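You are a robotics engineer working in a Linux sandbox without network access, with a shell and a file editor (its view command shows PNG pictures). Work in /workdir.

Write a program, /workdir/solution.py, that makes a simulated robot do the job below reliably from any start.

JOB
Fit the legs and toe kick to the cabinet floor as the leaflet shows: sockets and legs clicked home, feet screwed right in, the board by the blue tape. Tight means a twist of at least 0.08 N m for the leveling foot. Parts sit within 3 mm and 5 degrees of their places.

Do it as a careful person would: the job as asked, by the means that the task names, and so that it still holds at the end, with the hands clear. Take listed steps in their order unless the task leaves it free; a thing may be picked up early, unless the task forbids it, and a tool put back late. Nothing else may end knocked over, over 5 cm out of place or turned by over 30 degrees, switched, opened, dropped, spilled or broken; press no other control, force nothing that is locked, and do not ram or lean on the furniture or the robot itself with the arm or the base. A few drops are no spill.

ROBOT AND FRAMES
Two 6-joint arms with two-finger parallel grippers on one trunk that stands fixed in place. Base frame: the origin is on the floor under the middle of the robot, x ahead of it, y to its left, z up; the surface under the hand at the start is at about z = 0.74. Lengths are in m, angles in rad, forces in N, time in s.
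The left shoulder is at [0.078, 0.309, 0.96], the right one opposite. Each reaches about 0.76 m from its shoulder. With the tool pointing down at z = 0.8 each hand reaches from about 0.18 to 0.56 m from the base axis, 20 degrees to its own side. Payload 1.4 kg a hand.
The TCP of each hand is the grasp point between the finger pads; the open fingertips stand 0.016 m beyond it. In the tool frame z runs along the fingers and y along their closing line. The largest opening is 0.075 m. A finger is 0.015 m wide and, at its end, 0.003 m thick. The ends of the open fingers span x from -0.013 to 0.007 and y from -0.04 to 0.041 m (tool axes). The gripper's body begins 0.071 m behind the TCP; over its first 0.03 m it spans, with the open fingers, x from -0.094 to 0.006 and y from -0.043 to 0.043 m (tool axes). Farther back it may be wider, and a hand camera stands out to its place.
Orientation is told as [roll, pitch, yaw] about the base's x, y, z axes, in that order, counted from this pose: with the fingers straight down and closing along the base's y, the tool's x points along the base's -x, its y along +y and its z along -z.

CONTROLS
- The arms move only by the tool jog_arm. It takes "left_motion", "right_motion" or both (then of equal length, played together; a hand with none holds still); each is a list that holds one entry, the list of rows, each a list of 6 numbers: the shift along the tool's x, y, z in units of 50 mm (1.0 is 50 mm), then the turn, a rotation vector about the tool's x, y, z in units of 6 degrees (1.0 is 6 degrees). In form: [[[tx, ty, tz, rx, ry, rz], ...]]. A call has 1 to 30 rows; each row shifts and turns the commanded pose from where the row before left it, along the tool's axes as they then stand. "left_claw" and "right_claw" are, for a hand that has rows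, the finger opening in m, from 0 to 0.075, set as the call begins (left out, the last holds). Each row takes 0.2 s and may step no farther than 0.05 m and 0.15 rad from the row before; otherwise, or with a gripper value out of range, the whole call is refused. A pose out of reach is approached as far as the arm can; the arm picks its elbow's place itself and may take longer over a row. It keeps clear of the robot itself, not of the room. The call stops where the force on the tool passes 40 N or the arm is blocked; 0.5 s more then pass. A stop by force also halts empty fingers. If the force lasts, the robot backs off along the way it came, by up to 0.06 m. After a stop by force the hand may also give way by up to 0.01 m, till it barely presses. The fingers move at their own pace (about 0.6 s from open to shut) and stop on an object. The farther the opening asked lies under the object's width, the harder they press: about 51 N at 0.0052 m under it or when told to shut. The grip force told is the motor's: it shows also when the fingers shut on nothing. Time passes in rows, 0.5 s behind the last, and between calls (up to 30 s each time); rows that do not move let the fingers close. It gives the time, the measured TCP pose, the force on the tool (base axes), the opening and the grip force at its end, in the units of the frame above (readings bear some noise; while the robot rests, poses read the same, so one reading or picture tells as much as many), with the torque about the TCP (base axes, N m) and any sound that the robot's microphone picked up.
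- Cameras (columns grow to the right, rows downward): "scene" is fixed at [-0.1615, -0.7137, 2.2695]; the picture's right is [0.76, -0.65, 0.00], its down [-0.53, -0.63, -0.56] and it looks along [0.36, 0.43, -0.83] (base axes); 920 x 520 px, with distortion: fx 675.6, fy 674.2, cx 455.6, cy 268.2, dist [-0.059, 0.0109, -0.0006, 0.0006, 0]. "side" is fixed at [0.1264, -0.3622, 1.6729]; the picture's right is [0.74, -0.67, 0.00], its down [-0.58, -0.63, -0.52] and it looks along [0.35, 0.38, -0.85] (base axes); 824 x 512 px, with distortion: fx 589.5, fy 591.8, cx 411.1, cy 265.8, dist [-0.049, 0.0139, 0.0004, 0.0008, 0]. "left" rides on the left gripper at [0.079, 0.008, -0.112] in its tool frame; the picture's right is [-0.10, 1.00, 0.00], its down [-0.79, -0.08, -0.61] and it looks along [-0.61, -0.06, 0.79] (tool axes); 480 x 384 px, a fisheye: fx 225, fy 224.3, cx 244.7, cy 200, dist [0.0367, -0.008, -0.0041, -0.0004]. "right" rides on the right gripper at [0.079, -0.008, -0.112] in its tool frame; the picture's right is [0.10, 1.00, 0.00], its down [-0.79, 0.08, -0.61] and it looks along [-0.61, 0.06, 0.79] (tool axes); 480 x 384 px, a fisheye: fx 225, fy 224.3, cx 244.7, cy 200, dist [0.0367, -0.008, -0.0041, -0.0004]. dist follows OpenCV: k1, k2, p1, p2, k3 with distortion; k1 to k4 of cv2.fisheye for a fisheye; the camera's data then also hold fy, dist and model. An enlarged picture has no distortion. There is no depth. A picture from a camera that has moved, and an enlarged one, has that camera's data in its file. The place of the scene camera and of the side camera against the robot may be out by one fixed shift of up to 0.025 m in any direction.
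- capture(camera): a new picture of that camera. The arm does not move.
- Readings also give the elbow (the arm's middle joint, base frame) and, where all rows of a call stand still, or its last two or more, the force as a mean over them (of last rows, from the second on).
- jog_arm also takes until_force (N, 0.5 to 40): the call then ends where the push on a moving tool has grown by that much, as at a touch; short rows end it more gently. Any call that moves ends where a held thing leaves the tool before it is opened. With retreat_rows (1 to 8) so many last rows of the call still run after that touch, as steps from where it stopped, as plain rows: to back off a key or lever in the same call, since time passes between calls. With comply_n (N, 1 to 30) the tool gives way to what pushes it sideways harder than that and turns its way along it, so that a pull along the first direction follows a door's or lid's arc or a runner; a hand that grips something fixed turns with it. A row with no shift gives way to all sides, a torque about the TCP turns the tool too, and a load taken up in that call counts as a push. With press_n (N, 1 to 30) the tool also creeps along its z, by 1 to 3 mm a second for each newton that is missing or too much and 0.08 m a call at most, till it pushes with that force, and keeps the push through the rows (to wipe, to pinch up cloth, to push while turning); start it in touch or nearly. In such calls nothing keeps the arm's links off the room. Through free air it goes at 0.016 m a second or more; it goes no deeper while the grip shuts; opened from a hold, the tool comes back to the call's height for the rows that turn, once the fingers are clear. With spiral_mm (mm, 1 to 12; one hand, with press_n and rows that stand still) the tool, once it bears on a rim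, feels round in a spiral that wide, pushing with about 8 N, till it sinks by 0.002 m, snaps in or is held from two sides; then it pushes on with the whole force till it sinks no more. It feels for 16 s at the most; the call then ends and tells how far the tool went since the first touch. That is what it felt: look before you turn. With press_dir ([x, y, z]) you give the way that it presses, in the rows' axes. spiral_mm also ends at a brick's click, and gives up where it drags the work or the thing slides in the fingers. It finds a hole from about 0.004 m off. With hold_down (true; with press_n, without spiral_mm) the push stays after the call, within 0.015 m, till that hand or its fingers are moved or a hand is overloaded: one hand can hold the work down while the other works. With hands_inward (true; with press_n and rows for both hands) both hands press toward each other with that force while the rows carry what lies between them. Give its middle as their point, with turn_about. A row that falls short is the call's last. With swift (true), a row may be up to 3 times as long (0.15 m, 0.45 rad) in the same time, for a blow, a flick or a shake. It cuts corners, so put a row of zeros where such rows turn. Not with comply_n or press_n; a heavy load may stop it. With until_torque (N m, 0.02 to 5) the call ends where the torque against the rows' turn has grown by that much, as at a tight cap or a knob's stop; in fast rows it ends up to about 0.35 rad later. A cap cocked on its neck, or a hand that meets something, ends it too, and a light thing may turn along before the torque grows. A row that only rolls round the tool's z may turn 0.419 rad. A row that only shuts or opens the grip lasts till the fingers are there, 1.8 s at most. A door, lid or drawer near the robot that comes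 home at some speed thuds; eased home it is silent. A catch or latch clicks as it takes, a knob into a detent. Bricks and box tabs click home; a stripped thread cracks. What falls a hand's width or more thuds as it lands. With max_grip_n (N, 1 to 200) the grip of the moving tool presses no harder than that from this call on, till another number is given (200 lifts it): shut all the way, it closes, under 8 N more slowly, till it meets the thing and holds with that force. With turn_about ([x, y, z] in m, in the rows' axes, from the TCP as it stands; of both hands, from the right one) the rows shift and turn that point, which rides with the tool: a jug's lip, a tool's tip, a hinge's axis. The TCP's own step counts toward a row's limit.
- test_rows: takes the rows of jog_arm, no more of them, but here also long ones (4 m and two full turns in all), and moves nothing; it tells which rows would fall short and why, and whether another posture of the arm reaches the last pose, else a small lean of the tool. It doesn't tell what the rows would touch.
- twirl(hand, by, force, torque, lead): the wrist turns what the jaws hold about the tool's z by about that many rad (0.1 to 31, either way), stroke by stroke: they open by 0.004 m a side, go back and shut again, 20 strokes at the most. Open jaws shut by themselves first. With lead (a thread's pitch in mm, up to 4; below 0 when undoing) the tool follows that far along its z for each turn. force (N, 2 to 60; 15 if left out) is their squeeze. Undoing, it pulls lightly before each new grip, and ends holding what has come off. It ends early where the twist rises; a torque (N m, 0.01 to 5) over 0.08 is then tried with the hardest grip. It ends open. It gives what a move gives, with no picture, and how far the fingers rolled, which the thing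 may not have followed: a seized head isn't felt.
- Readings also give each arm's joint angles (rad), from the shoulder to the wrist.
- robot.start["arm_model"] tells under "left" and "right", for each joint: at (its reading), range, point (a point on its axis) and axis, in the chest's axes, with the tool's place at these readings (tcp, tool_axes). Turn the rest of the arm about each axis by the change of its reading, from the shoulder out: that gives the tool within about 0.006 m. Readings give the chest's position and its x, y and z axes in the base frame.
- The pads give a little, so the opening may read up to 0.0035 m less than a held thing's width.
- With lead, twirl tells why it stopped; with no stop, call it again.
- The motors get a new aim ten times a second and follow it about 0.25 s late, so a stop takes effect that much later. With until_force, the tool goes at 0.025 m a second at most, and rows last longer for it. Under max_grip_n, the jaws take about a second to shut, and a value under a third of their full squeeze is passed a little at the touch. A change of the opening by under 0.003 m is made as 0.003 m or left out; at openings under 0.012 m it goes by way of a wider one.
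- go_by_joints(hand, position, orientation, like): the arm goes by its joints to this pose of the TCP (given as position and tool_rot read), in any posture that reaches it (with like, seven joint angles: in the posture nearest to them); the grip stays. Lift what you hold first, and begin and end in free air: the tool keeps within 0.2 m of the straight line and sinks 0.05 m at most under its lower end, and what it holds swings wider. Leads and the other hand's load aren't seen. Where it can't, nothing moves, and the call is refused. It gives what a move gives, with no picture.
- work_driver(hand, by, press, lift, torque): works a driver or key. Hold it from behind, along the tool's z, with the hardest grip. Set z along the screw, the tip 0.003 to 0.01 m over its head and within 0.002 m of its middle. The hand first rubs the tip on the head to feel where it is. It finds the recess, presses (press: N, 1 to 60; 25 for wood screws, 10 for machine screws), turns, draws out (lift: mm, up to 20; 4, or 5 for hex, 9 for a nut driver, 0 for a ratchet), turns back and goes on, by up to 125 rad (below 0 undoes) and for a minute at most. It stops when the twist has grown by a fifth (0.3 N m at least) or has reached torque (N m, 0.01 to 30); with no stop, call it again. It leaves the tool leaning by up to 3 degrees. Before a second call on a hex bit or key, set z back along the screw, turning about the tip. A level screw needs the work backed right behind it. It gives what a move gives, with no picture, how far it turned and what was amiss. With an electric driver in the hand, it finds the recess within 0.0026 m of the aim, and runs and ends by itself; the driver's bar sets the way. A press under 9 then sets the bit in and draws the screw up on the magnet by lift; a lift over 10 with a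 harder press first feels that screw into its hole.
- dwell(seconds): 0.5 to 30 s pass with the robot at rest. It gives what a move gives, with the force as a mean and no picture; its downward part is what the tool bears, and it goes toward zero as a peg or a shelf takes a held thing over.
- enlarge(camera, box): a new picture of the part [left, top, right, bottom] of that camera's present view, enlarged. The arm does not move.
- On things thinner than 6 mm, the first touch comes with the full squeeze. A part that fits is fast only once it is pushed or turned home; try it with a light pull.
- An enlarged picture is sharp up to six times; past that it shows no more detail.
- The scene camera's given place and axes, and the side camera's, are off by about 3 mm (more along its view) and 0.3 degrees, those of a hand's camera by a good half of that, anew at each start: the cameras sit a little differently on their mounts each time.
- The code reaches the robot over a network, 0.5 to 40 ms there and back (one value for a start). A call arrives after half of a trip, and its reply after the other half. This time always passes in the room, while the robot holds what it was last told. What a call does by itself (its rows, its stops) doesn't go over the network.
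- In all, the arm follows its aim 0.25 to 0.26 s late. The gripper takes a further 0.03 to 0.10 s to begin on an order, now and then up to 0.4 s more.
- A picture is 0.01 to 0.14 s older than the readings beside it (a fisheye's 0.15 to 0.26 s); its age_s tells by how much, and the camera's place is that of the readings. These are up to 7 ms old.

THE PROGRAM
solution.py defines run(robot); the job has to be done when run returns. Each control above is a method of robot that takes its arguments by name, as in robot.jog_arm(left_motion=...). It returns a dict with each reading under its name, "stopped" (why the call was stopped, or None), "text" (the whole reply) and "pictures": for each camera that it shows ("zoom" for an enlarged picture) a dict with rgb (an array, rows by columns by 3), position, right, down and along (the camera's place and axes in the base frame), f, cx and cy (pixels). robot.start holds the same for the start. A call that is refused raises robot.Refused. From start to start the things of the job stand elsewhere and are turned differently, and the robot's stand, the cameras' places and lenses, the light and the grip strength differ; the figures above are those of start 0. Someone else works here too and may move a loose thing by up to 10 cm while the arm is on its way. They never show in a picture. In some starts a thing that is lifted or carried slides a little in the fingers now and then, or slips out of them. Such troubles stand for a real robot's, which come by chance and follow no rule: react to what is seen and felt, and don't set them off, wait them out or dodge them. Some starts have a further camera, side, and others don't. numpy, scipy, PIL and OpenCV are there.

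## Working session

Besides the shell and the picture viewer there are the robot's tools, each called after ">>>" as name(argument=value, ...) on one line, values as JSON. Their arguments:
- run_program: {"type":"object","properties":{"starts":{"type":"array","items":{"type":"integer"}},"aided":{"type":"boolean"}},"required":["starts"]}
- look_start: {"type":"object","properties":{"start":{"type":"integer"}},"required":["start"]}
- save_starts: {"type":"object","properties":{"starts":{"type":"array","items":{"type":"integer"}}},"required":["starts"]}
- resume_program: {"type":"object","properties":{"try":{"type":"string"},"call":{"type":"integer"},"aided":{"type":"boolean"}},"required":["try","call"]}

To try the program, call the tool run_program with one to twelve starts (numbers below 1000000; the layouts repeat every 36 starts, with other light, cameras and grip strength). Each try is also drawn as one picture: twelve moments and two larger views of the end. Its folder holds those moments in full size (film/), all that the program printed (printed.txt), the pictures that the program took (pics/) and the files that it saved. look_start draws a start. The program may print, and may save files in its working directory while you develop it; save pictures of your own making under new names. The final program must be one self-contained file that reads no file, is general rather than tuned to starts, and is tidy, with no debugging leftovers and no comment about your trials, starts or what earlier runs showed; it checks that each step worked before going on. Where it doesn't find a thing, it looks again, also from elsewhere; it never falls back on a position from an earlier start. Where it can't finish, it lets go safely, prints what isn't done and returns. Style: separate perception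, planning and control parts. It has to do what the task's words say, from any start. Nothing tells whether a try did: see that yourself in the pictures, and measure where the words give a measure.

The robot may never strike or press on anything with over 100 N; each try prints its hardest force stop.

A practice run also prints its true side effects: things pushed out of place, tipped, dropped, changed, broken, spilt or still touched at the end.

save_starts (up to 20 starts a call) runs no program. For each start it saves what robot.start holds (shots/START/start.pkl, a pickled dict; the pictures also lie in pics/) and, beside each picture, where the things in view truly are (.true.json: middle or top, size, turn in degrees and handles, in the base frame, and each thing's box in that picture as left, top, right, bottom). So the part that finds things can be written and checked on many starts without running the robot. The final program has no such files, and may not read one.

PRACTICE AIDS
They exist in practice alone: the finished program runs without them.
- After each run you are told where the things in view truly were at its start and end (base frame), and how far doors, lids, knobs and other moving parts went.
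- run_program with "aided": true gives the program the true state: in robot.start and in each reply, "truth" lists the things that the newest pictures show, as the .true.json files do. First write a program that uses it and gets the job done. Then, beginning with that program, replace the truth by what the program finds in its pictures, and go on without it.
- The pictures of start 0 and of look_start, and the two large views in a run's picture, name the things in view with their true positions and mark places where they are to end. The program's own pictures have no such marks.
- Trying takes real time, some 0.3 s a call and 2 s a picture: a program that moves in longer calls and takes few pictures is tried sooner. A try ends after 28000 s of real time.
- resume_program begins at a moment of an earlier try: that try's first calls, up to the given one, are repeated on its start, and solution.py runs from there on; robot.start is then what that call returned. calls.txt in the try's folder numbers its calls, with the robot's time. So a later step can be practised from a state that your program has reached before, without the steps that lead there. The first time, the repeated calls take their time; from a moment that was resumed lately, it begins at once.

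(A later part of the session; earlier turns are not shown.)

View /workdir/v/a.png

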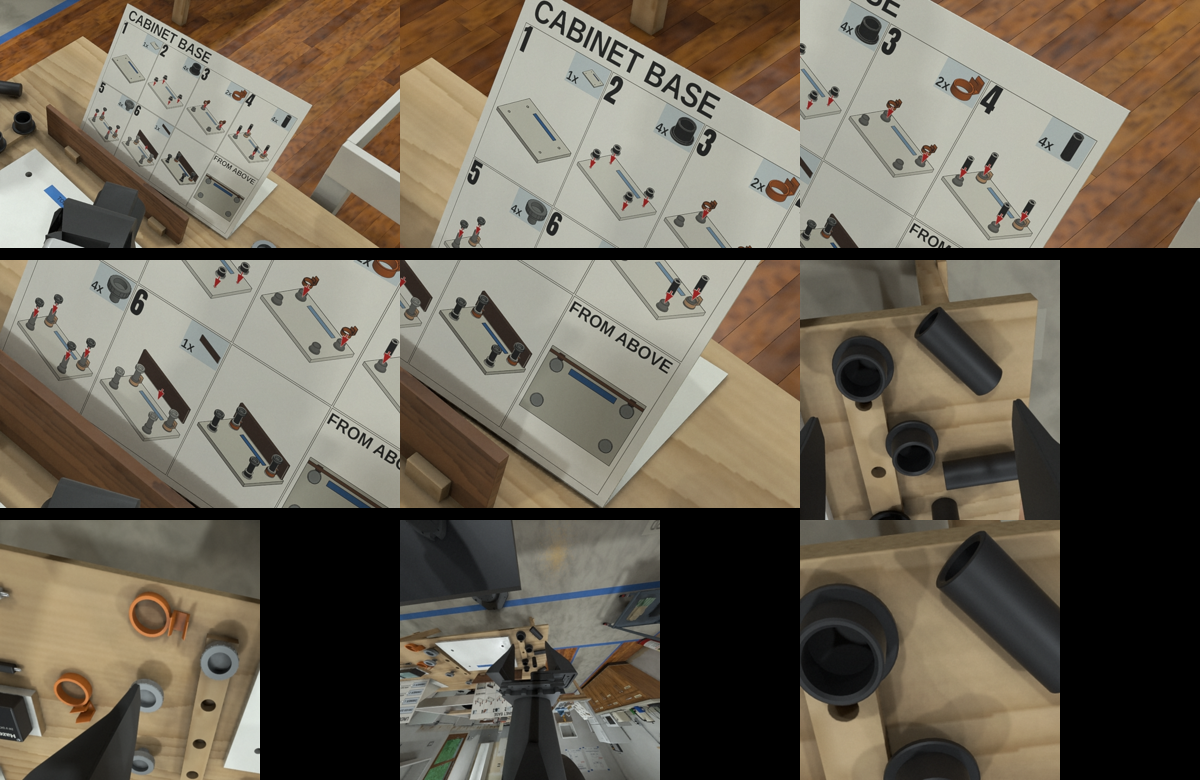

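```bash
cd /workdir; python - <<'E'
from PIL import Image
a=Image.open('runs/005_start0/pics/004_zoom.png').convert('RGB').crop((380,240,620,480)).resize((720,720),Image.LANCZOS)
b=Image.open('runs/005_start0/pics/005_zoom.png').convert('RGB').crop((230,150,530,450)).resize((720,720),Image.LANCZOS)
o=Image.new('RGB',(1440,720));o.paste(a,(0,0));o.paste(b,(720,0));o.save('v/a.png')
E
```

```text
(no output)
```

View /workdir/v/a.png

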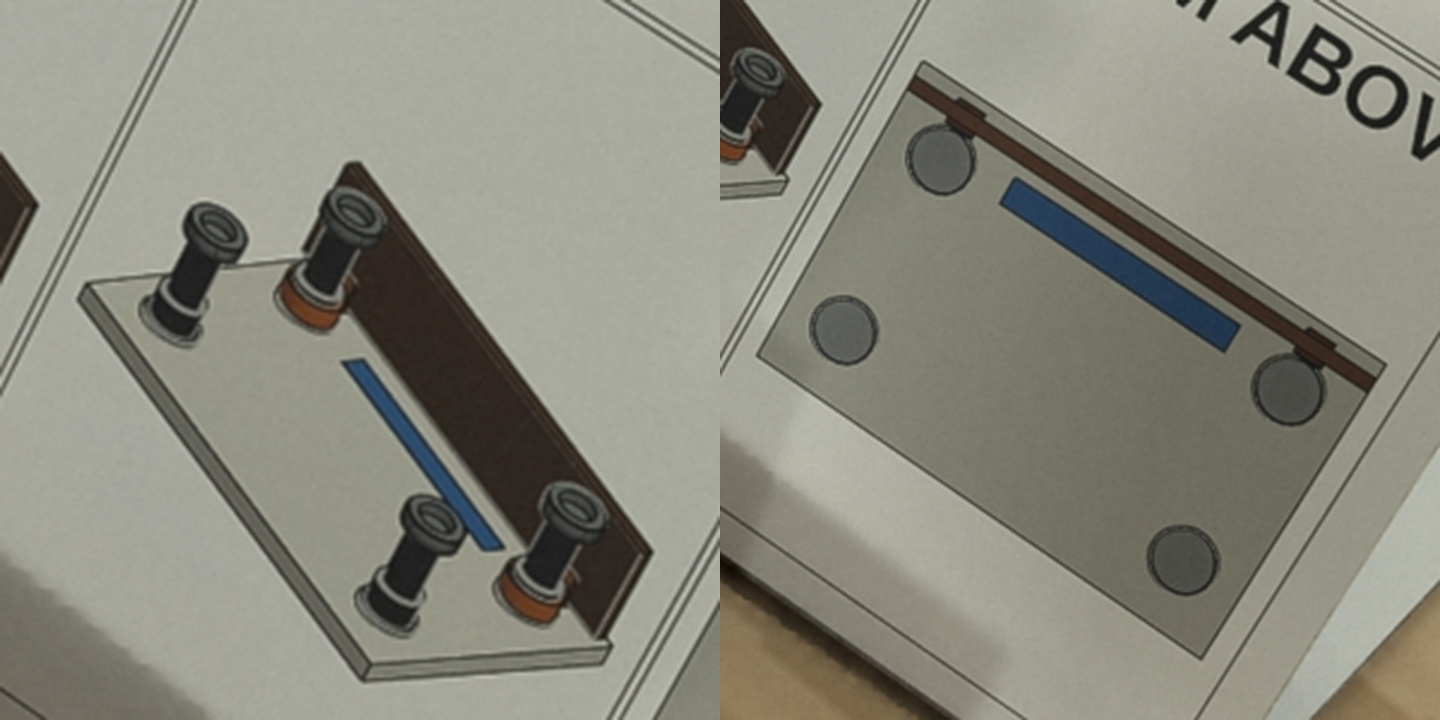

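```bash
cd /workdir; cat src/c_plan.py
```

```text
# ======================================================================================
# Planning
# ======================================================================================

SLACK = 0.08  # joint travel kept in reserve
HOVER = 30 * MM  # height from which a part is approached
CAMERA = np.array([79, 0, -112]) * MM  # about where the hand's camera sits in the tool frame


def grasp_pose(height, pitch, depth, spin=0.0):
    """The tool's pose in a part's frame when the pads touch it at that height, depth past the TCP."""
    return turn("z", spin) @ shift(0, 0, height) @ turn("y", -pitch) @ FINGERS_DOWN @ shift(1 * MM, 0, -depth)


class Grasps:
    """The ways to hold a shape. poses[hold, spin] is the tool's pose in the shape's frame.

    A hold fixes the band that is gripped and the pitch of the fingers against the shape's axis. A band is given by
    its height, its width, the depth of the pads' touch (all in millimetres) and an extra cost. A round shape may be
    taken and set down at any spin about its axis; for another, the spin is part of the hold.
    """

    def __init__(self, shape, bands, pitches):
        holds = list(itertools.product(bands, pitches))
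        poses = np.array([grasp_pose(height * MM, pitch * DEG, depth * MM, SPINS) for (height, _, depth, _), pitch in holds])
        widths, costs = np.array([(width * MM, extra) for (_, width, _, extra), _ in holds]).T
        if not shape.round:
            poses, costs, widths = poses.reshape(-1, 1, 4, 4), costs.repeat(len(SPINS)), widths.repeat(len(SPINS))
        free = []
        for pose, width in zip(poses[:, 0], widths):
            balls = hand_balls(width + 6 * MM)
            free.append((shape.distance(apply(pose, balls[:, :3])) - balls[:, 3]).min() > 1.5 * MM)
        self.poses, self.costs, self.widths = poses[free], costs[free], widths[free]
        self.blind = unit(place_of(self.poses[:, 0] @ shift(*CAMERA)) - shape.middle)[:, 2] > np.cos(15 * DEG)  # it hides its own place


SPINS = np.arange(0, 360, 15) * DEG
PITCHES = [-50, -40, -30, -20, -10, 0, 10, 20, 28, 36, 44, 50, 55, 59, 64]
SIDEWAYS = [-135, -120, -105, -90, -75, -60, 70, 80, 90, 105, 120, 130, 140, 150]
GRASPS = {
    SOCKET: Grasps(SOCKET, [(33, 42, 6, 0), (36, 42, 9, 0.3), (16, 54, 10, 5)], PITCHES + SIDEWAYS + [180]),
    FOOT: Grasps(FOOT, [(31.5, 50.5, 5, 0), (33, 50.5, 11, 1.5), (12, 22, 10, 5)], PITCHES + SIDEWAYS + [180]),
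    LEG: Grasps(LEG, [(64, 32, 4, -0.6), (52, 32, 4, -0.8), (66, 32, 7, 0.2), (54, 32, 7, 0.1), (36, 32, 7, 0.3), (15, 32, 7, 0.6),
                      (60, 32, 12, 3), (28, 32, 12, 3)], PITCHES + SIDEWAYS),
    CLIP: Grasps(CLIP, [(11.5, 51, 7, -1.2), (14, 51, 7, 0), (9, 51, 7, 1), (15, 51, 11, 2.5)], PITCHES + SIDEWAYS + [-145, 160]),
}
STAGES = [(x, y) for x in (-100, -50, 0, 50, 100) for y in (-85, -20, 45)] + [(-165, 0), (165, 0)]
WIDE_STAGES = [(-60, -45), (60, -45), (-60, 35), (60, 35)]
BORES = {CLIP: (21.5 * MM, 18 * MM), SOCKET: (16.4 * MM, 43 * MM), FOOT: (15.7 * MM, 38 * MM), LEG: (11.5 * MM, 80 * MM)}
BOARD_OPENING, LEAVING_OPENING = 60 * MM, 38 * MM
HANDLING = 4.0  # cost of setting a part down and taking it again


def squared(thing):
    """The pose of a thing; a round one that is not upright is spun so that its y axis is level."""
    axis = thing.pose[:3, 2]
    if not thing.shape.round or abs(axis[2]) > 0.97:
        return thing.pose
    return shift(*place_of(thing.pose)) @ turn("z", np.arctan2(axis[1], axis[0])) @ turn("y", np.arccos(axis[2]))


def spun_like(pose, model):
    """The pose, spun about its z axis to come as near as it can to the model's orientation."""
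    result = moved(model, np.r_[0, 0, 0, turn_between(model[:3, 2], pose[:3, 2])])
    result[:3, 3] = place_of(pose)
    return result


@dataclass
class Load:
    """A thing in the hand, with its pose in the tool frame."""
    thing: Thing
    seat: np.ndarray
    width: float


@dataclass
class Move:
    """One hand takes a thing by a grasp and brings it to the goal: its home, or else a stage on the way."""
    cost: float
    arm: object
    thing: Thing
    grasp: np.ndarray
    width: float
    goal: np.ndarray
    final: bool


def opening_for(width, tight=False):
    return min(WIDEST, width + (10 if tight else 20) * MM)


PARKED = np.array([-1.0, -0.15, 1.8, 1.25, np.pi / 2, 0.0])


def link_balls(linkage, joints):
    """Centres and radii of balls along the forearm and the wrist."""
    places = linkage.joint_places(joints)
    shares = np.array([(1, 0, 0), (0.75, 0.25, 0), (0.5, 0.5, 0), (0.25, 0.75, 0), (0, 1, 0), (0, 0, 1)])
    return shares @ places, np.full(len(shares), 42 * MM)


class Planner:
    def __init__(self, world, arms):
        self.world, self.arms = world, arms
        self.random = np.random.default_rng(1)

    def clearance(self, arm, joints, opening, without=(), load=None, limit=40 * MM, alone=False):
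        """For each row of joints, the least gap between the arm, with its load, and everything else.

        If it is to work alone, the other arm is thought to be parked.
        """
        tools = arm.linkage.true_pose(joints)
        balls = hand_balls(opening)
        balls[len(FINGER_BALLS) * 2:, 3] += 4 * MM
        if load:
            edges = load.thing.shape.edges[:, :3]
            balls = np.vstack([balls, np.pad(apply(load.seat, edges[::1 + len(edges) // 150]), ((0, 0), (0, 1)))])
        links, link_radii = link_balls(arm.linkage, joints)
        points = np.concatenate([apply(tools, balls[:, :3]), links], 1)
        radii = np.broadcast_to(np.r_[balls[:, 3], link_radii], points.shape[:2])
        heights = points[..., 2] - radii
        gaps = np.clip(heights - self.world.ground, np.minimum(heights - TABLE_Z, 3 * MM), limit)
        low, high = points.min((0, 1)), points.max((0, 1))
        for thing in self.world.things(without):
            corners = apply(thing.pose, thing.shape.corners)
            start, end = corners.min(0) - limit - 45 * MM, corners.max(0) + limit + 45 * MM
            if (start < high).all() and (end > low).all():
                near = ((points > start) & (points < end)).all(-1)
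                gap = thing.shape.distance(apply(inverse(thing.pose), points[near])) - radii[near]
                gaps[near] = np.minimum(gaps[near], gap)
        gaps = gaps.min(1)
        hand = slice(2 * len(FINGER_BALLS) - 1, -len(link_radii))
        for other in self.arms:
            joints_now = joints if other is arm else (PARKED if alone and not other.load else other.joints)[None]
            elbow, base = other.linkage.joint_places(joints_now)[:, :1], other.linkage.base
            bodies = base - [0, 0, 0.05] + np.linspace(0, 1, 5)[:, None] * (elbow - base + [0, 0, 0.05])
            if other is not arm:
                other_hand = apply(other.linkage.true_pose(joints_now), np.vstack([BODY_BALLS[[1, 10, 12, 14, 19], :3], np.zeros(3)]))
                bodies = np.concatenate([bodies, link_balls(other.linkage, joints_now)[0], other_hand], 1)
            mine = hand if other is arm else slice(hand.start, None)
            distances = np.linalg.norm(points[:, mine, None] - bodies[:, None], axis=-1) - radii[:, mine, None]
            distances[..., :2] -= 22 * MM  # the shoulder is stouter than the links
            gaps = np.minimum(gaps, distances.min((1, 2)) - 50 * MM)
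        return gaps

    def pose_costs(self, arm, tools, opening, rise, without=(), reserve=1.0):
        """Cost of having the tool at each pose and going straight up from it; infinite where that can't be.

        A plan keeps the whole reserve of joint travel and room; a move that is under way may use some of it up.
        """
        joints = arm.linkage.read_joints(np.stack([tools, shift(0, 0, rise / 2) @ tools, shift(0, 0, rise) @ tools]))
        room = arm.linkage.slack(joints).min(0)
        costs, able = np.full(room.shape, np.inf), (room > reserve * SLACK) & (tools[..., 2, 2] < -0.3)
        if able.any():
            joints = joints[:, able]
            gaps = self.clearance(arm, joints.reshape(-1, 6), opening, without, limit=12 * MM, alone=True).reshape(3, -1).min(0)
            bend = joints[..., 2].min(0) - Linkage.BEND
            lean = np.arccos(-tools[able][:, 2, 2].clip(-1, 1))
            awkward = (6 * np.maximum(0.35 - room[able], 0) ** 2 + 8 * np.maximum(0.8 - bend, 0) ** 2 + 80 * np.maximum(0.45 - bend, 0) ** 2
                       + 0.1 * joints[0, :, 5] ** 2 + 0.5 * (joints[0, :, 4] - np.pi / 2) ** 2 + (lean / (40 * DEG)) ** 2)
            costs[able] = np.where(gaps > (3 * reserve - 1.5) * MM, awkward + ((12 * MM - gaps) / (6 * MM)) ** 2, np.inf)
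        return costs

    def roomy_costs(self, arm, tools, width, rise, without=(), reserve=1.0):
        """Costs of tool poses round a thing of that width, and the opening that goes with each."""
        openings = np.array([opening_for(width), opening_for(width, tight=True)])
        costs = np.array([self.pose_costs(arm, tools, opening, rise, without, reserve) for opening in openings])
        costs[1] += 1.5
        return costs.min(0), openings[costs.argmin(0)]

    @staticmethod
    def press_costs(arm, tools, home):
        """Cost of pressing a part home with the tool at each pose: the soft wrist needs travel in hand for that."""
        joints = arm.linkage.read_joints(tools)
        gives = Linkage.MOTOR_GIVE * arm.linkage.torques(joints, -28 * UP, place_of(inverse(tools) @ home))
        return 60 * np.maximum((np.abs(gives) - arm.linkage.room(joints, gives))[..., 3:].max(-1) + 0.01, 0)

    def grasp_costs(self, arm, thing, pose, rise, tight=False):
        """Cost of each hold and spin on the thing, were it at the pose."""
        grasps = GRASPS[thing.shape]
        costs = np.full(grasps.poses.shape[:2], np.inf)
        for width in np.unique(grasps.widths):
            rows = grasps.widths == width
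            tools = pose @ grasps.poses[rows]
            costs[rows] = (self.roomy_costs(arm, tools, width, rise, [thing])[0] if tight else
                           self.pose_costs(arm, tools, opening_for(width), rise, [thing]))
        middle = apply(pose, thing.shape.middle)
        sights = place_of(pose @ grasps.poses @ shift(*CAMERA)).reshape(-1, 3) - middle
        return costs + 15 * (ROBOT_BEAM.entry(middle, sights, -15 * MM) < 1).reshape(costs.shape)

    def stages(self, thing, lying=False):
        """Free poses on the panel in which a part can be set down."""
        shape, poses = thing.shape, []
        if shape is BOARD:
            return [level(self.world.panel.pose, PANEL_Z)]
        rests = [rest for rest in shape.rests if 1 < lean_of(rest) < 3] if lying else shape.rests[:1]
        yaws = np.arange(0, 360, 30 if lying else 360 if shape.round else 45) * DEG
        for spot, rest, yaw in itertools.product(WIDE_STAGES if lying else STAGES, rests, yaws):
            pose = shape.resting(apply(self.world.panel.pose, np.r_[spot, 0] * MM), PANEL_Z, rest, yaw)
            points = apply(pose, shape.corners)
            if all(other.shape.distance(apply(inverse(other.pose), points)).min() > 20 * MM
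                   for other in self.world.things([thing, self.world.panel])):
                poses.append(pose)
        return poses

    def next_move(self, things, home, shuffle=0.0):
        """The first move on the cheapest way of one of the things to the home pose, by up to three stages; None if there is none.

        Costs are shaken by the shuffle, so that another way is tried after a setback.
        """
        sample_part, shape = things[0], things[0].shape
        grasps = GRASPS[shape]

        def table(thing, pose, rise, tight=False):
            costs = np.array([self.grasp_costs(arm, thing, pose, rise, tight) for arm in self.arms])
            return costs + shuffle * (self.random.random(costs.shape) + self.random.random(costs.shape[:2] + (1,)))

        takes = np.array([table(thing, squared(thing), HOVER, True) for thing in things]) + grasps.costs[:, None]
        goals = [home]
        fits = table(sample_part, home, DEPTH[shape] + 20 * MM, True)
        if shape in CLICKING:
            fits += [self.press_costs(arm, home @ grasps.poses, home) for arm in self.arms]
        puts = [fits.min(-1) + grasps.blind * DEPTH[shape] / (15 * MM)]
        ahead = [1.5 * puts[0]]
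        for lying in (False, True):
            if (takes.min(-1)[:, None] + ahead).min() < HANDLING * (1.5 + lying):
                break
            stages = self.stages(sample_part, lying)
            goals += stages
            puts += [table(sample_part, pose, HOVER).min(-1) + lying for pose in stages]
            ahead = np.array([1.5 * puts[0]] + [np.inf + put for put in puts[1:]])
            for _ in range(3):
                onward = (np.array(puts) + grasps.costs + ahead.min(0)).min((1, 2))
                ahead[1:] = (np.array(puts) + HANDLING + onward[:, None, None])[1:]
        totals = takes + np.min(ahead, 0)[..., None]
        if np.isinf(totals.min()):
            return None
        which, side, hold, spin = np.unravel_index(totals.argmin(), totals.shape)
        goal = np.array(ahead)[:, side, hold].argmin()
        things[which].pose = squared(things[which])
        return Move(totals.min(), self.arms[side], things[which], grasps.poses[hold, spin], grasps.widths[hold], goals[goal], goal == 0)

    def spin_for(self, arm, goal, rise, pressed=False):
        """The goal pose of the arm's load, spun as suits the arm best, and the opening with which to let go there."""
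        load = arm.load
        goals = goal @ turn("z", np.arange(0, 360, 5 if load.thing.shape.round else 360) * DEG)
        costs, openings = self.roomy_costs(arm, goals @ inverse(load.seat), load.width, rise, reserve=0.0)
        if pressed:
            costs += self.press_costs(arm, goals @ inverse(load.seat), goal)
        if np.isinf(costs.min()):
            raise Setback(f"the {load.thing.shape.name} sits awry in the hand")
        return goals[costs.argmin()], openings[costs.argmin()]

    def resting_place(self, arm):
        """The stage on which the arm can best set its load down."""
        load, spins = arm.load, turn("z", SPINS if arm.load.thing.shape.round else np.zeros(1))
        for lying in (False, True):
            stages = self.stages(load.thing, lying)
            costs = [self.roomy_costs(arm, stage @ spins @ inverse(load.seat), load.width, 22 * MM, reserve=0.3)[0].min()
                     for stage in stages]
            if np.isfinite(costs).any():
                return stages[np.argmin(costs)]
        raise Setback(f"there is no place to set the {load.thing.shape.name} down")

    def stroke(self, foot):
        """The arm, the grasp at the start and the angle of the longest clockwise stroke on a fitted foot."""
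        step, best = 5 * DEG, (-np.inf,)
        spins = -np.arange(0, 4 * np.pi - 1e-6, step)
        for arm, pitch in itertools.product(self.arms, np.arange(-20, 41, 5) * DEG):
            grasps = grasp_pose(FOOT_GRIP, pitch, 5 * MM, spins[:len(spins) // 2])
            costs = np.tile(self.pose_costs(arm, foot.pose @ grasps, opening_for(FOOT_WIDTH), 12 * MM, [foot]), 2)
            for first, count in itertools.product(range(len(grasps)), range(7, 26, 3)):
                merit = 2.5 * np.log(count - 1) - costs[first:first + count].mean() - 0.5 * costs[first:first + count].max()
                if merit > best[0]:
                    best = merit, arm, grasps[first], (count - 1) * step
        if len(best) == 1:
            raise Setback("no hand can turn the foot")
        return best[1:]

    def rake(self, things):
        """A thing, an arm, the pose in which its shut fingers hook that thing, and the shift that draws it nearer."""
        best = (np.inf,)
        for thing, arm in itertools.product(things, self.arms):
            bearing = np.arctan2(*(thing.middle - arm.linkage.base)[1::-1])
            for heading in bearing + np.array([0, -15, 15, -30, 30]) * DEG:
                outward, axis = np.array([np.cos(heading), np.sin(heading), 0]), thing.pose[:3, 2]
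                if abs(axis[2]) > 0.8 and thing.shape in BORES:
                    radius, height = BORES[thing.shape]
                    hooks = [apply(thing.pose, height * UP) - radius * outward]
                else:
                    across = unit(np.cross(axis, UP)) * np.sign(np.cross(axis, UP) @ outward)
                    hooks = [thing.middle + along * MM * axis + 16 * MM * unit(0.7 * across + UP) for along in (-25, 0, 25)]
                tools = np.array([shift(*hook) @ turn("z", heading) @ turn("y", -pitch * DEG) @ FINGERS_DOWN
                                  @ shift(-6 * MM, 0, -5 * MM) @ turn("z", roll * DEG) for hook, pitch, roll in
                                  itertools.product(hooks, (40, 48, 54, 60, 66), (-90, -60, -30, 0, 30, 60, 90))])
                for length in (70 * MM, 50 * MM, 30 * MM):
                    draw = shift(*-length * outward)
                    points = np.vstack([apply(shift(*-share * length * outward) @ thing.pose, thing.shape.corners) for share in (0.5, 1)])
                    gap = min(other.shape.distance(apply(inverse(other.pose), points)).min() for other in self.world.things([thing]))
                    costs = (sum(self.pose_costs(arm, poses, 0.0, 25 * MM, [thing]) for poses in (tools, draw @ tools))
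                             + 300 * max(8 * MM - gap, 0) - 30 * length + 4 * abs(heading - bearing) + self.random.random(len(tools)))
                    if costs.min() < best[0]:
                        best = costs.min(), thing, arm, tools[costs.argmin()], -length * outward
        if len(best) == 1:
            raise Setback(f"a {things[0].shape.name} is out of reach")
        return best[1:]

    def panel_pull(self):
        """An arm, the pose in which its shut fingers hook the panel, and the shift that brings the board's place well within reach.

        None where the panel is near enough as it lies, or has no room to move.
        """
        panel = self.world.panel
        across = panel.pose[:3, 1]
        far = min((place_of(self.world.home(BOARD, None)) - arm.linkage.base for arm in self.arms), key=np.linalg.norm) @ across
        others = np.vstack([apply(thing.pose, thing.shape.edges[:, :3]) for thing in self.world.things([panel])])
        lengths = [length for length in np.arange(min(far - 0.505, 38 * MM), 8 * MM, -5 * MM)
                   if PANEL.distance(apply(inverse(shift(*-length * across) @ panel.pose), others)).min() > 8 * MM]
        best = (np.inf,)
        for arm in self.arms if lengths else ():
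            bearing = np.arctan2(*(apply(panel.pose, np.array([0, 0.135, 0])) - arm.linkage.base)[1::-1])
            choices = np.array(list(itertools.product((-12, 0, 12), (145, 149, 153, 157), range(10, 56, 5), range(-90, 91, 30))))
            along, behind, pitch, roll = (choices * [MM, MM, DEG, DEG]).T
            tips = place_of(panel.pose @ shift(along, behind, -12 * MM))
            tools = shift(*tips.T) @ turn("z", bearing) @ turn("y", -pitch) @ FINGERS_DOWN @ shift(*-FINGERTIP) @ turn("z", roll)
            costs = self.pose_costs(arm, tools, 0.0, 25 * MM) + 100 * (behind - 0.145) + (pitch / (25 * DEG)) ** 2 + 40 * np.abs(along)
            if costs.min() < best[0]:
                best = costs.min(), arm, tools[costs.argmin()], -lengths[0] * across
        return best[1:] or None

    def board_move(self, board, home):
        """The board's move, and the skewed grasp with which it is first taken.

        Far out, the fingers can't stand parallel to the board: it is pinched askew, between the tip of one finger
        and the pad of the other, and swings into line as it rises.
        """
        best, balls = (np.inf,), hand_balls(BOARD_OPENING)
        skews, leans = np.arange(-39, 40, 3) * DEG, np.arange(-8, 8.1, 1) * DEG
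        depths = np.interp(np.abs(skews), [0, 20 * DEG], [30 * MM, 23 * MM])  # of the lower fingertip under the board's top
        pivots = shift(0, 0, 88 * MM - depths / 2)
        inward = shift(0, 0, (depths * np.cos(skews) - 12 * MM * np.abs(np.sin(skews))) / 2 - FINGERTIP[2])
        for arm, along, spin, pitch in itertools.product(self.arms, np.arange(-120, 121, 30) * MM, (0, np.pi), np.arange(-20, 61, 10) * DEG):
            hand = shift(along, 0, 0) @ grasp_pose(0, pitch, 0, spin)
            grasps, pinches = pivots @ hand @ inward, pivots @ turn("x", skews) @ hand @ inward
            takes = self.pose_costs(arm, board.pose @ pinches, BOARD_OPENING, 30 * MM, [board]) + (skews / (14 * DEG)) ** 2
            takes[(BOARD.distance(apply(pinches, balls[:, :3])) - balls[:, 3]).min(1) < 4 * MM] = np.inf
            if np.isfinite(takes.min()):
                grasp, goals = grasps[takes.argmin()], home @ turn("x", leans)
                puts = self.pose_costs(arm, goals @ grasp, LEAVING_OPENING, DEPTH[BOARD] + 8 * MM, [board]) + (leans / (2 * DEG)) ** 2
                cost = puts.min() + takes.min() + (along / (35 * MM)) ** 2 + self.random.random() / 2
                if cost < best[0]:
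                    best = cost, Move(cost, arm, board, grasp, 12 * MM, goals[puts.argmin()], True), pinches[takes.argmin()]
        if len(best) == 1:
            raise Setback("no way was found to bring the board to its place")
        return best[1:]

    def board_lean(self, arm):
        """The least lean against its home with which the arm can put in the board that it holds."""
        leans = turn("x", np.arange(-8, 8.1, 0.5) * DEG)
        tools = self.world.home(BOARD, None) @ leans @ inverse(arm.load.seat)
        costs = self.pose_costs(arm, tools, LEAVING_OPENING, DEPTH[BOARD] + 8 * MM, reserve=0.5) + (leans[:, 2, 1] / (1.5 * DEG)) ** 2
        if np.isinf(costs.min()):
            raise Setback("the board sits awry in the hand")
        return leans[costs.argmin()]

    @staticmethod
    def above(arm, tool, rise):
        """The tool's pose, raised by as much of the rise as the arm can."""
        poses = shift(0, 0, np.linspace(0, rise, 12)) @ tool
        slack = arm.linkage.slack(arm.linkage.read_joints(poses))
        return poses[np.flatnonzero(slack >= min(SLACK / 2, slack[0]))[-1]]

    def route(self, arm, goal, opening):
        """Joint angles along a free way from where the arm is to the goal's joint angles, with the gaps on it."""
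        linkage, start = arm.linkage, arm.joints

        def lifted(joints, rise, pull):
            pose = linkage.forward(joints)
            inward = unit((linkage.base - place_of(pose)) * [1, 1, 0])
            for extra in np.arange(0, 0.13, 0.02):
                result = linkage.backward(shift(*(rise * UP + (pull + extra) * inward)) @ pose)
                if linkage.slack(result) > min(SLACK, linkage.slack(joints)):
                    return result
            return joints

        def weigh(vias):
            corners = np.array([start, *vias, goal])
            way = np.vstack([np.linspace(a, b, 2 + int(np.abs(b - a).max() / 0.06 + 60 * np.linalg.norm(
                place_of(linkage.forward(a)) - place_of(linkage.forward(b)))), endpoint=False) for a, b in zip(corners, corners[1:])] + [goal])
            gaps = self.clearance(arm, way, opening, load=arm.load)
            steps = np.linalg.norm(twist_between(linkage.forward(way[:-1]), linkage.forward(way[1:])) * [1, 1, 1, 0.12, 0.12, 0.12], axis=1)
            drops = np.maximum(place_of(linkage.forward(way[1:]) @ arm.load.seat)[:, 2] - TABLE_Z - 50 * MM, 0) if arm.load else 0.0
            tight = min(gaps[0] - 1.5 * MM, gaps[-1] - 1.5 * MM, 5 * MM) - gaps.min()
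            return steps @ (1 + ((40 * MM - gaps[1:]) / (9 * MM)) ** 2 + drops / (12 * MM)) + (tight > 0) * (20 + 1000 * tight), way, gaps

        ways = [weigh([])]
        if ways[0][2].min() < 35 * MM:
            lifts = [(0.02, 0), (0.045, 0), (0.08, 0), (0.13, 0), (0.08, 0.06), (0.16, 0.1)]
            ends = [[lifted(joints, *lift) for lift in lifts] for joints in (start, goal)]
            ways += [weigh([a, b]) for a, b in zip(*ends)] + [weigh([a]) for a in ends[0][:4] + ends[1][:4]]
            for _ in range(60):
                if min(way[0] for way in ways) < 20:
                    break
                a, b = (end[self.random.integers(len(lifts))] for end in ends)
                middle = np.clip((a + b) / 2 + self.random.normal(0, 0.35, 6), linkage.low(a) + SLACK, Linkage.HIGH - SLACK)
                ways.append(weigh([a, middle, b]))
        cost, way, gaps = min(ways, key=lambda way: way[0])
        if cost > 35:
            raise Setback(f"the {arm.side} arm has no free way")
        return way, gaps

    def viewpoint(self, arm, point, distance, bearing=0.0, slant=25 * DEG, roll=0.0, hiders=(), alone=True):
        """Joint angles from which the hand's camera shows the point clear of the fingers and of the hiders.

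        The sight should run outward from the shoulder, turned by the bearing and slanted from the vertical.
        """
        outward = np.arctan2(*(point - arm.linkage.base)[1::-1])
        wishes = np.array([bearing, slant, roll, distance])
        offsets = np.array(list(itertools.product(np.arange(-60, 61, 15) * DEG, np.arange(-24, 49, 8) * DEG,
                                                  np.arange(-40, 41, 20) * DEG, distance * np.array([-0.3, -0.15, 0, 0.15, 0.3, 0.5]))))
        bearings, slants, rolls, distances = (wishes + offsets).T
        cameras = (shift(*point) @ turn("z", outward + bearings) @ turn("y", -slants) @ FINGERS_DOWN @ turn("z", np.pi / 2 + rolls)
                   @ shift(0, 0, -distances) @ turn("x", -22 * DEG))
        joints = arm.linkage.read_joints(cameras @ inverse(arm.mount))
        costs = ((offsets / [45 * DEG, 20 * DEG, 40 * DEG, 0.25 * distance]) ** 2).sum(1)
        costs += 25 * np.maximum(Linkage.BEND + 0.75 - joints[:, 2], 0) ** 2
        for thing in [*hiders, self.world.fixtures[0]]:
            local = inverse(thing.pose)
            costs += 10 * (thing.shape.entry(apply(local, point), (place_of(cameras) - point) @ thing.pose[:3, :3], -10 * MM) < 1)
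        able = np.flatnonzero(arm.linkage.slack(joints) > 1.5 * SLACK)
        able = able[np.argsort(costs[able])[:150]]
        if len(able):
            gaps = self.clearance(arm, joints[able], WIDEST, load=arm.load, alone=alone)
            if gaps.max() > 25 * MM:
                best = able[np.argmax(gaps > 25 * MM)]
                return costs[best], joints[best]
        return np.inf, None
```

```bash
cd /workdir; cat dev_f.py dev_r.py dev_x.py; cat dv.sh; cat dev_head.py; cat lib_truth.py; cat ed.py
```

```text
def rt(job,w):
    w.view();T=G['spy'].truth;T=T['things'] if isinstance(T,dict) else T
    f=[t for t in T if t['name']=='cabinet floor'][0];P=shift(*f['centre'][:2],PANEL_Z)@turn('z',f['yaw']*DEG)
    def near(n): return sorted([(apply(inverse(P),np.array(t['centre']))/MM,t) for t in T if t['name']==n and abs(apply(inverse(P),np.array(t['centre']))[0])<.17 and abs(apply(inverse(P),np.array(t['centre']))[1]-.1)<.05],key=lambda x:x[0][0])
    S=near('leg socket');C=near('toe kick clip');B=near('toe kick board');o=np.mean([p for p,_ in S],0)*[1,1,0]-[0,78,0] if len(S)==2 else np.zeros(3)
    return ' '.join('%.0f %.0f t%d'%(*(p-o)[1:],t['tilt']) for p,t in B)+' c'+','.join('%.0f/%d'%(p[1]-s[1],t['tilt']) for (p,t),(s,_) in zip(C,S))
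def restart(job):
    F,S,W=job.fitter,job.scout,job.world;arm=job.holder;w=[a for a in job.arms if a is not arm][0]
    arm.steer(shift(0,0,40*MM)@arm.pose,step=4*MM);n=Nudge(arm)
    F.slide_in(arm,lambda:S.gauge_held_board(arm,w));return n,w
def funnel(job,n,w,tests):
    F,S,W=job.fitter,job.scout,job.world;arm=n.arm;load=arm.load
    for k,(tilt,back,push,gap,way) in enumerate(tests):
        if k: F.regrip_board(arm,load)
        F.stand_board(n,w,tilt,back,push);home=W.home(BOARD,None)
        def at(): t=twist_between(np.eye(4),inverse(home)@arm.linkage.true_pose(arm.joints)@load.seat);return '(%.1f %.1f r%.1f)'%(t[1]/MM,t[2]/MM,t[3]/DEG)
        s=[str((tilt,back,push,gap,way)),at(),rt(job,w)]
        arm.play([],claw=gap*MM,rest=5);s+=['| ajar %.1f'%(arm.width/MM),rt(job,w)]
        n.rest();p0=arm.pose@load.seat
        for y in np.arange(1,way+.1,1): n.to(shift(*y*MM*home[:3,1])@p0)
        s+=['| laid %.1f %.1f'%tuple((place_of(arm.pose@load.seat)-place_of(p0))@home[:3,1:3]/MM),rt(job,w)]
        arm.play([],claw=38*MM,rest=12);s+=['| OPEN',rt(job,w)];print(*s)
def funnel2(job,n,w,tests):
    F,S,W=job.fitter,job.scout,job.world;arm=n.arm;load=arm.load;L=arm.linkage
    print('friction',(n.friction/DEG).round(2),(n.friction/L.MOTOR_GIVE).round(2),'sag',(n.sag/DEG).round(2));sag=n.sag.copy()
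    for k,(tilt,pull,push,last,gap,way) in enumerate(tests):
        if k: F.regrip_board(arm,load)
        n.sag=sag.copy()
        arm.steer(shift(0,0,3*MM)@arm.pose,step=2*MM);home=S.gauge_held_board(arm,w);out=home[:3,1]
        def at(): t=twist_between(np.eye(4),inverse(home)@arm.linkage.true_pose(arm.joints)@load.seat);return '(%.1f %.1f r%.1f)'%(t[1]/MM,t[2]/MM,t[3]/DEG)
        def seen():
            b=Thing(BOARD,home);hold,arm.load=arm.load,None;m=S.gauge_left_board(b,[w,arm]);arm.load=hold
            return 'None' if m is None else '<%.1f r%.1f>'%(m[1]/MM,m[3]/DEG)
        g=lambda y,z:home@shift(0,y*MM,z*MM)@turn('x',-tilt*DEG)
        n.to(g(0,2.5));n.to(g(1.6,2.5),pull*out);s=[str((tilt,pull,push,last,gap,way)),at()]
        n.to(g(1.6,1),pull*out);n.to(g(1.6,-1),pull*out-push*UP);s+=[at(),rt(job,w)]
        n.rest(last*out-3*UP);s+=['| rest',at(),rt(job,w)]
        arm.play([],claw=gap*MM,rest=5);s+=['| ajar',at(),rt(job,w),seen()]
        if way:
            p0=arm.pose
            for _ in range(4):
                left=way*MM-(place_of(arm.pose)-place_of(p0))@out
                if left>.4*MM: arm.steer(shift(*left*out)@arm.pose,step=.3*MM)
            s+=['| laid',at(),rt(job,w)]
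            arm.play([],claw=38*MM,rest=12);s+=['| OPEN',rt(job,w),seen()]
        print(*s)
@guarded
def run(robot):
    job=setup(robot)
    key=round(robot.start['clock'],1)
    folder,n=min(RESUME,key=lambda r:abs(r[2]-key))[:2]
    restore(job,'/workdir/runs/'+folder,n);G['spy'].n+=n;G['pic0']=len(robot.start.get('pictures') or {})
    for a in job.arms: a.note(robot.start)
    try:
        G['verbose']=1;G['flex']=FLEX
        job.TRIES=3
        STEP(job)
    finally: finish(job)
RESUME=[('039_start11',253,370.0)]
FLEX=False
def STEP(job): G['verbose']=0;funnel2(job,*restart(job),[(-1.5,2.5,6,0,17,3),(-1.5,2.5,6,1,17,3),(-2.5,3,6,0,18,3),(-2.5,3,6,1,18,3),(0,2.5,6,0,38,0),(0,2.5,6,1,38,0),(1,2.5,6,0,38,0),(1,2.5,6,1,38,0)])
#!/bin/bash
cd /workdir; ./mk.sh; cat sol.py dev_head.py dev_main.py $1 > solution.py; python -c "import solution"

# ---------------------------------------------------------------- dev
import pickle,time,sys,traceback
np.set_printoptions(precision=4,suppress=True,linewidth=200)
class Spy:
    def __init__(s,robot):
        s.r=robot;s.start=robot.start;s.Refused=robot.Refused;s.n=0;s.truth=robot.start.get('truth');s.clock=robot.start.get('clock',0);s.pic=None;s.npic=0;s.last=None
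    def __getattr__(s,name):
        f=getattr(s.r,name)
        def g(**k):
            assert s.n<G.get('cap',3000),'cap';r=f(**k);s.n+=1;s.clock=r.get('clock',s.clock);s.last=r
            if r.get('pictures'): s.pic=list(r['pictures'].values())[0];s.truth=r.get('truth');s.npic+=1
            return r
        return g
def packed(p):
    q=dict(p);q['rgb']=cv2.imencode('.jpg',np.asarray(p['rgb'],np.uint8),[cv2.IMWRITE_JPEG_QUALITY,97,cv2.IMWRITE_JPEG_SAMPLING_FACTOR,cv2.IMWRITE_JPEG_SAMPLING_FACTOR_444])[1];return q
def guarded(f):
    def g(robot):
        try: f(robot)
        except Exception as e:
            tb=traceback.extract_tb(e.__traceback__);print('CRASH',repr(e),[(t.name,t.lineno) for t in tb[-4:]])
    return g
import json,pickle
def truth(s):
    th={}
    for c in ['scene','side','left','right']:
        try: t=json.load(open(f'shots/{s}/pics/000_{c}.true.json'))['things']
        except Exception: continue
        for x in t: th[(x['name'],tuple(x['centre']))]=x
    return [th[k] for k in sorted(th)]
def start(s): return pickle.load(open(f'shots/{s}/start.pkl','rb'))
import re
def sub(p,a,b,n=1):
    p='/workdir/src/'+p if '.' in p and not p.startswith('dev') else '/workdir/'+p
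    s=open(p).read();assert s.count(a)>=1,('missing',a[:60]);assert n==0 or s.count(a)==n,('count',s.count(a),a[:60]);open(p,'w').write(s.replace(a,b))
def method(p,name,new):
    """replace a def (method or function) by new text"""
    p='/workdir/src/'+p;L=open(p).read().split('\n')
    idx=[i for i,l in enumerate(L) if re.match(r'\s*def %s\('%name,l)];assert len(idx)==1,(name,idx)
    i=idx[0];ind=len(L[i])-len(L[i].lstrip());j=i+1
    while j<len(L) and (not L[j].strip() or len(L[j])-len(L[j].lstrip())>ind): j+=1
    while not L[j-1].strip(): j-=1
    while L[i-1].strip().startswith('@'): i-=1
    if not new.strip(): j+=1
    L[i:j]=new.strip('\n').split('\n') if new.strip() else [];open(p,'w').write('\n'.join(L))
```

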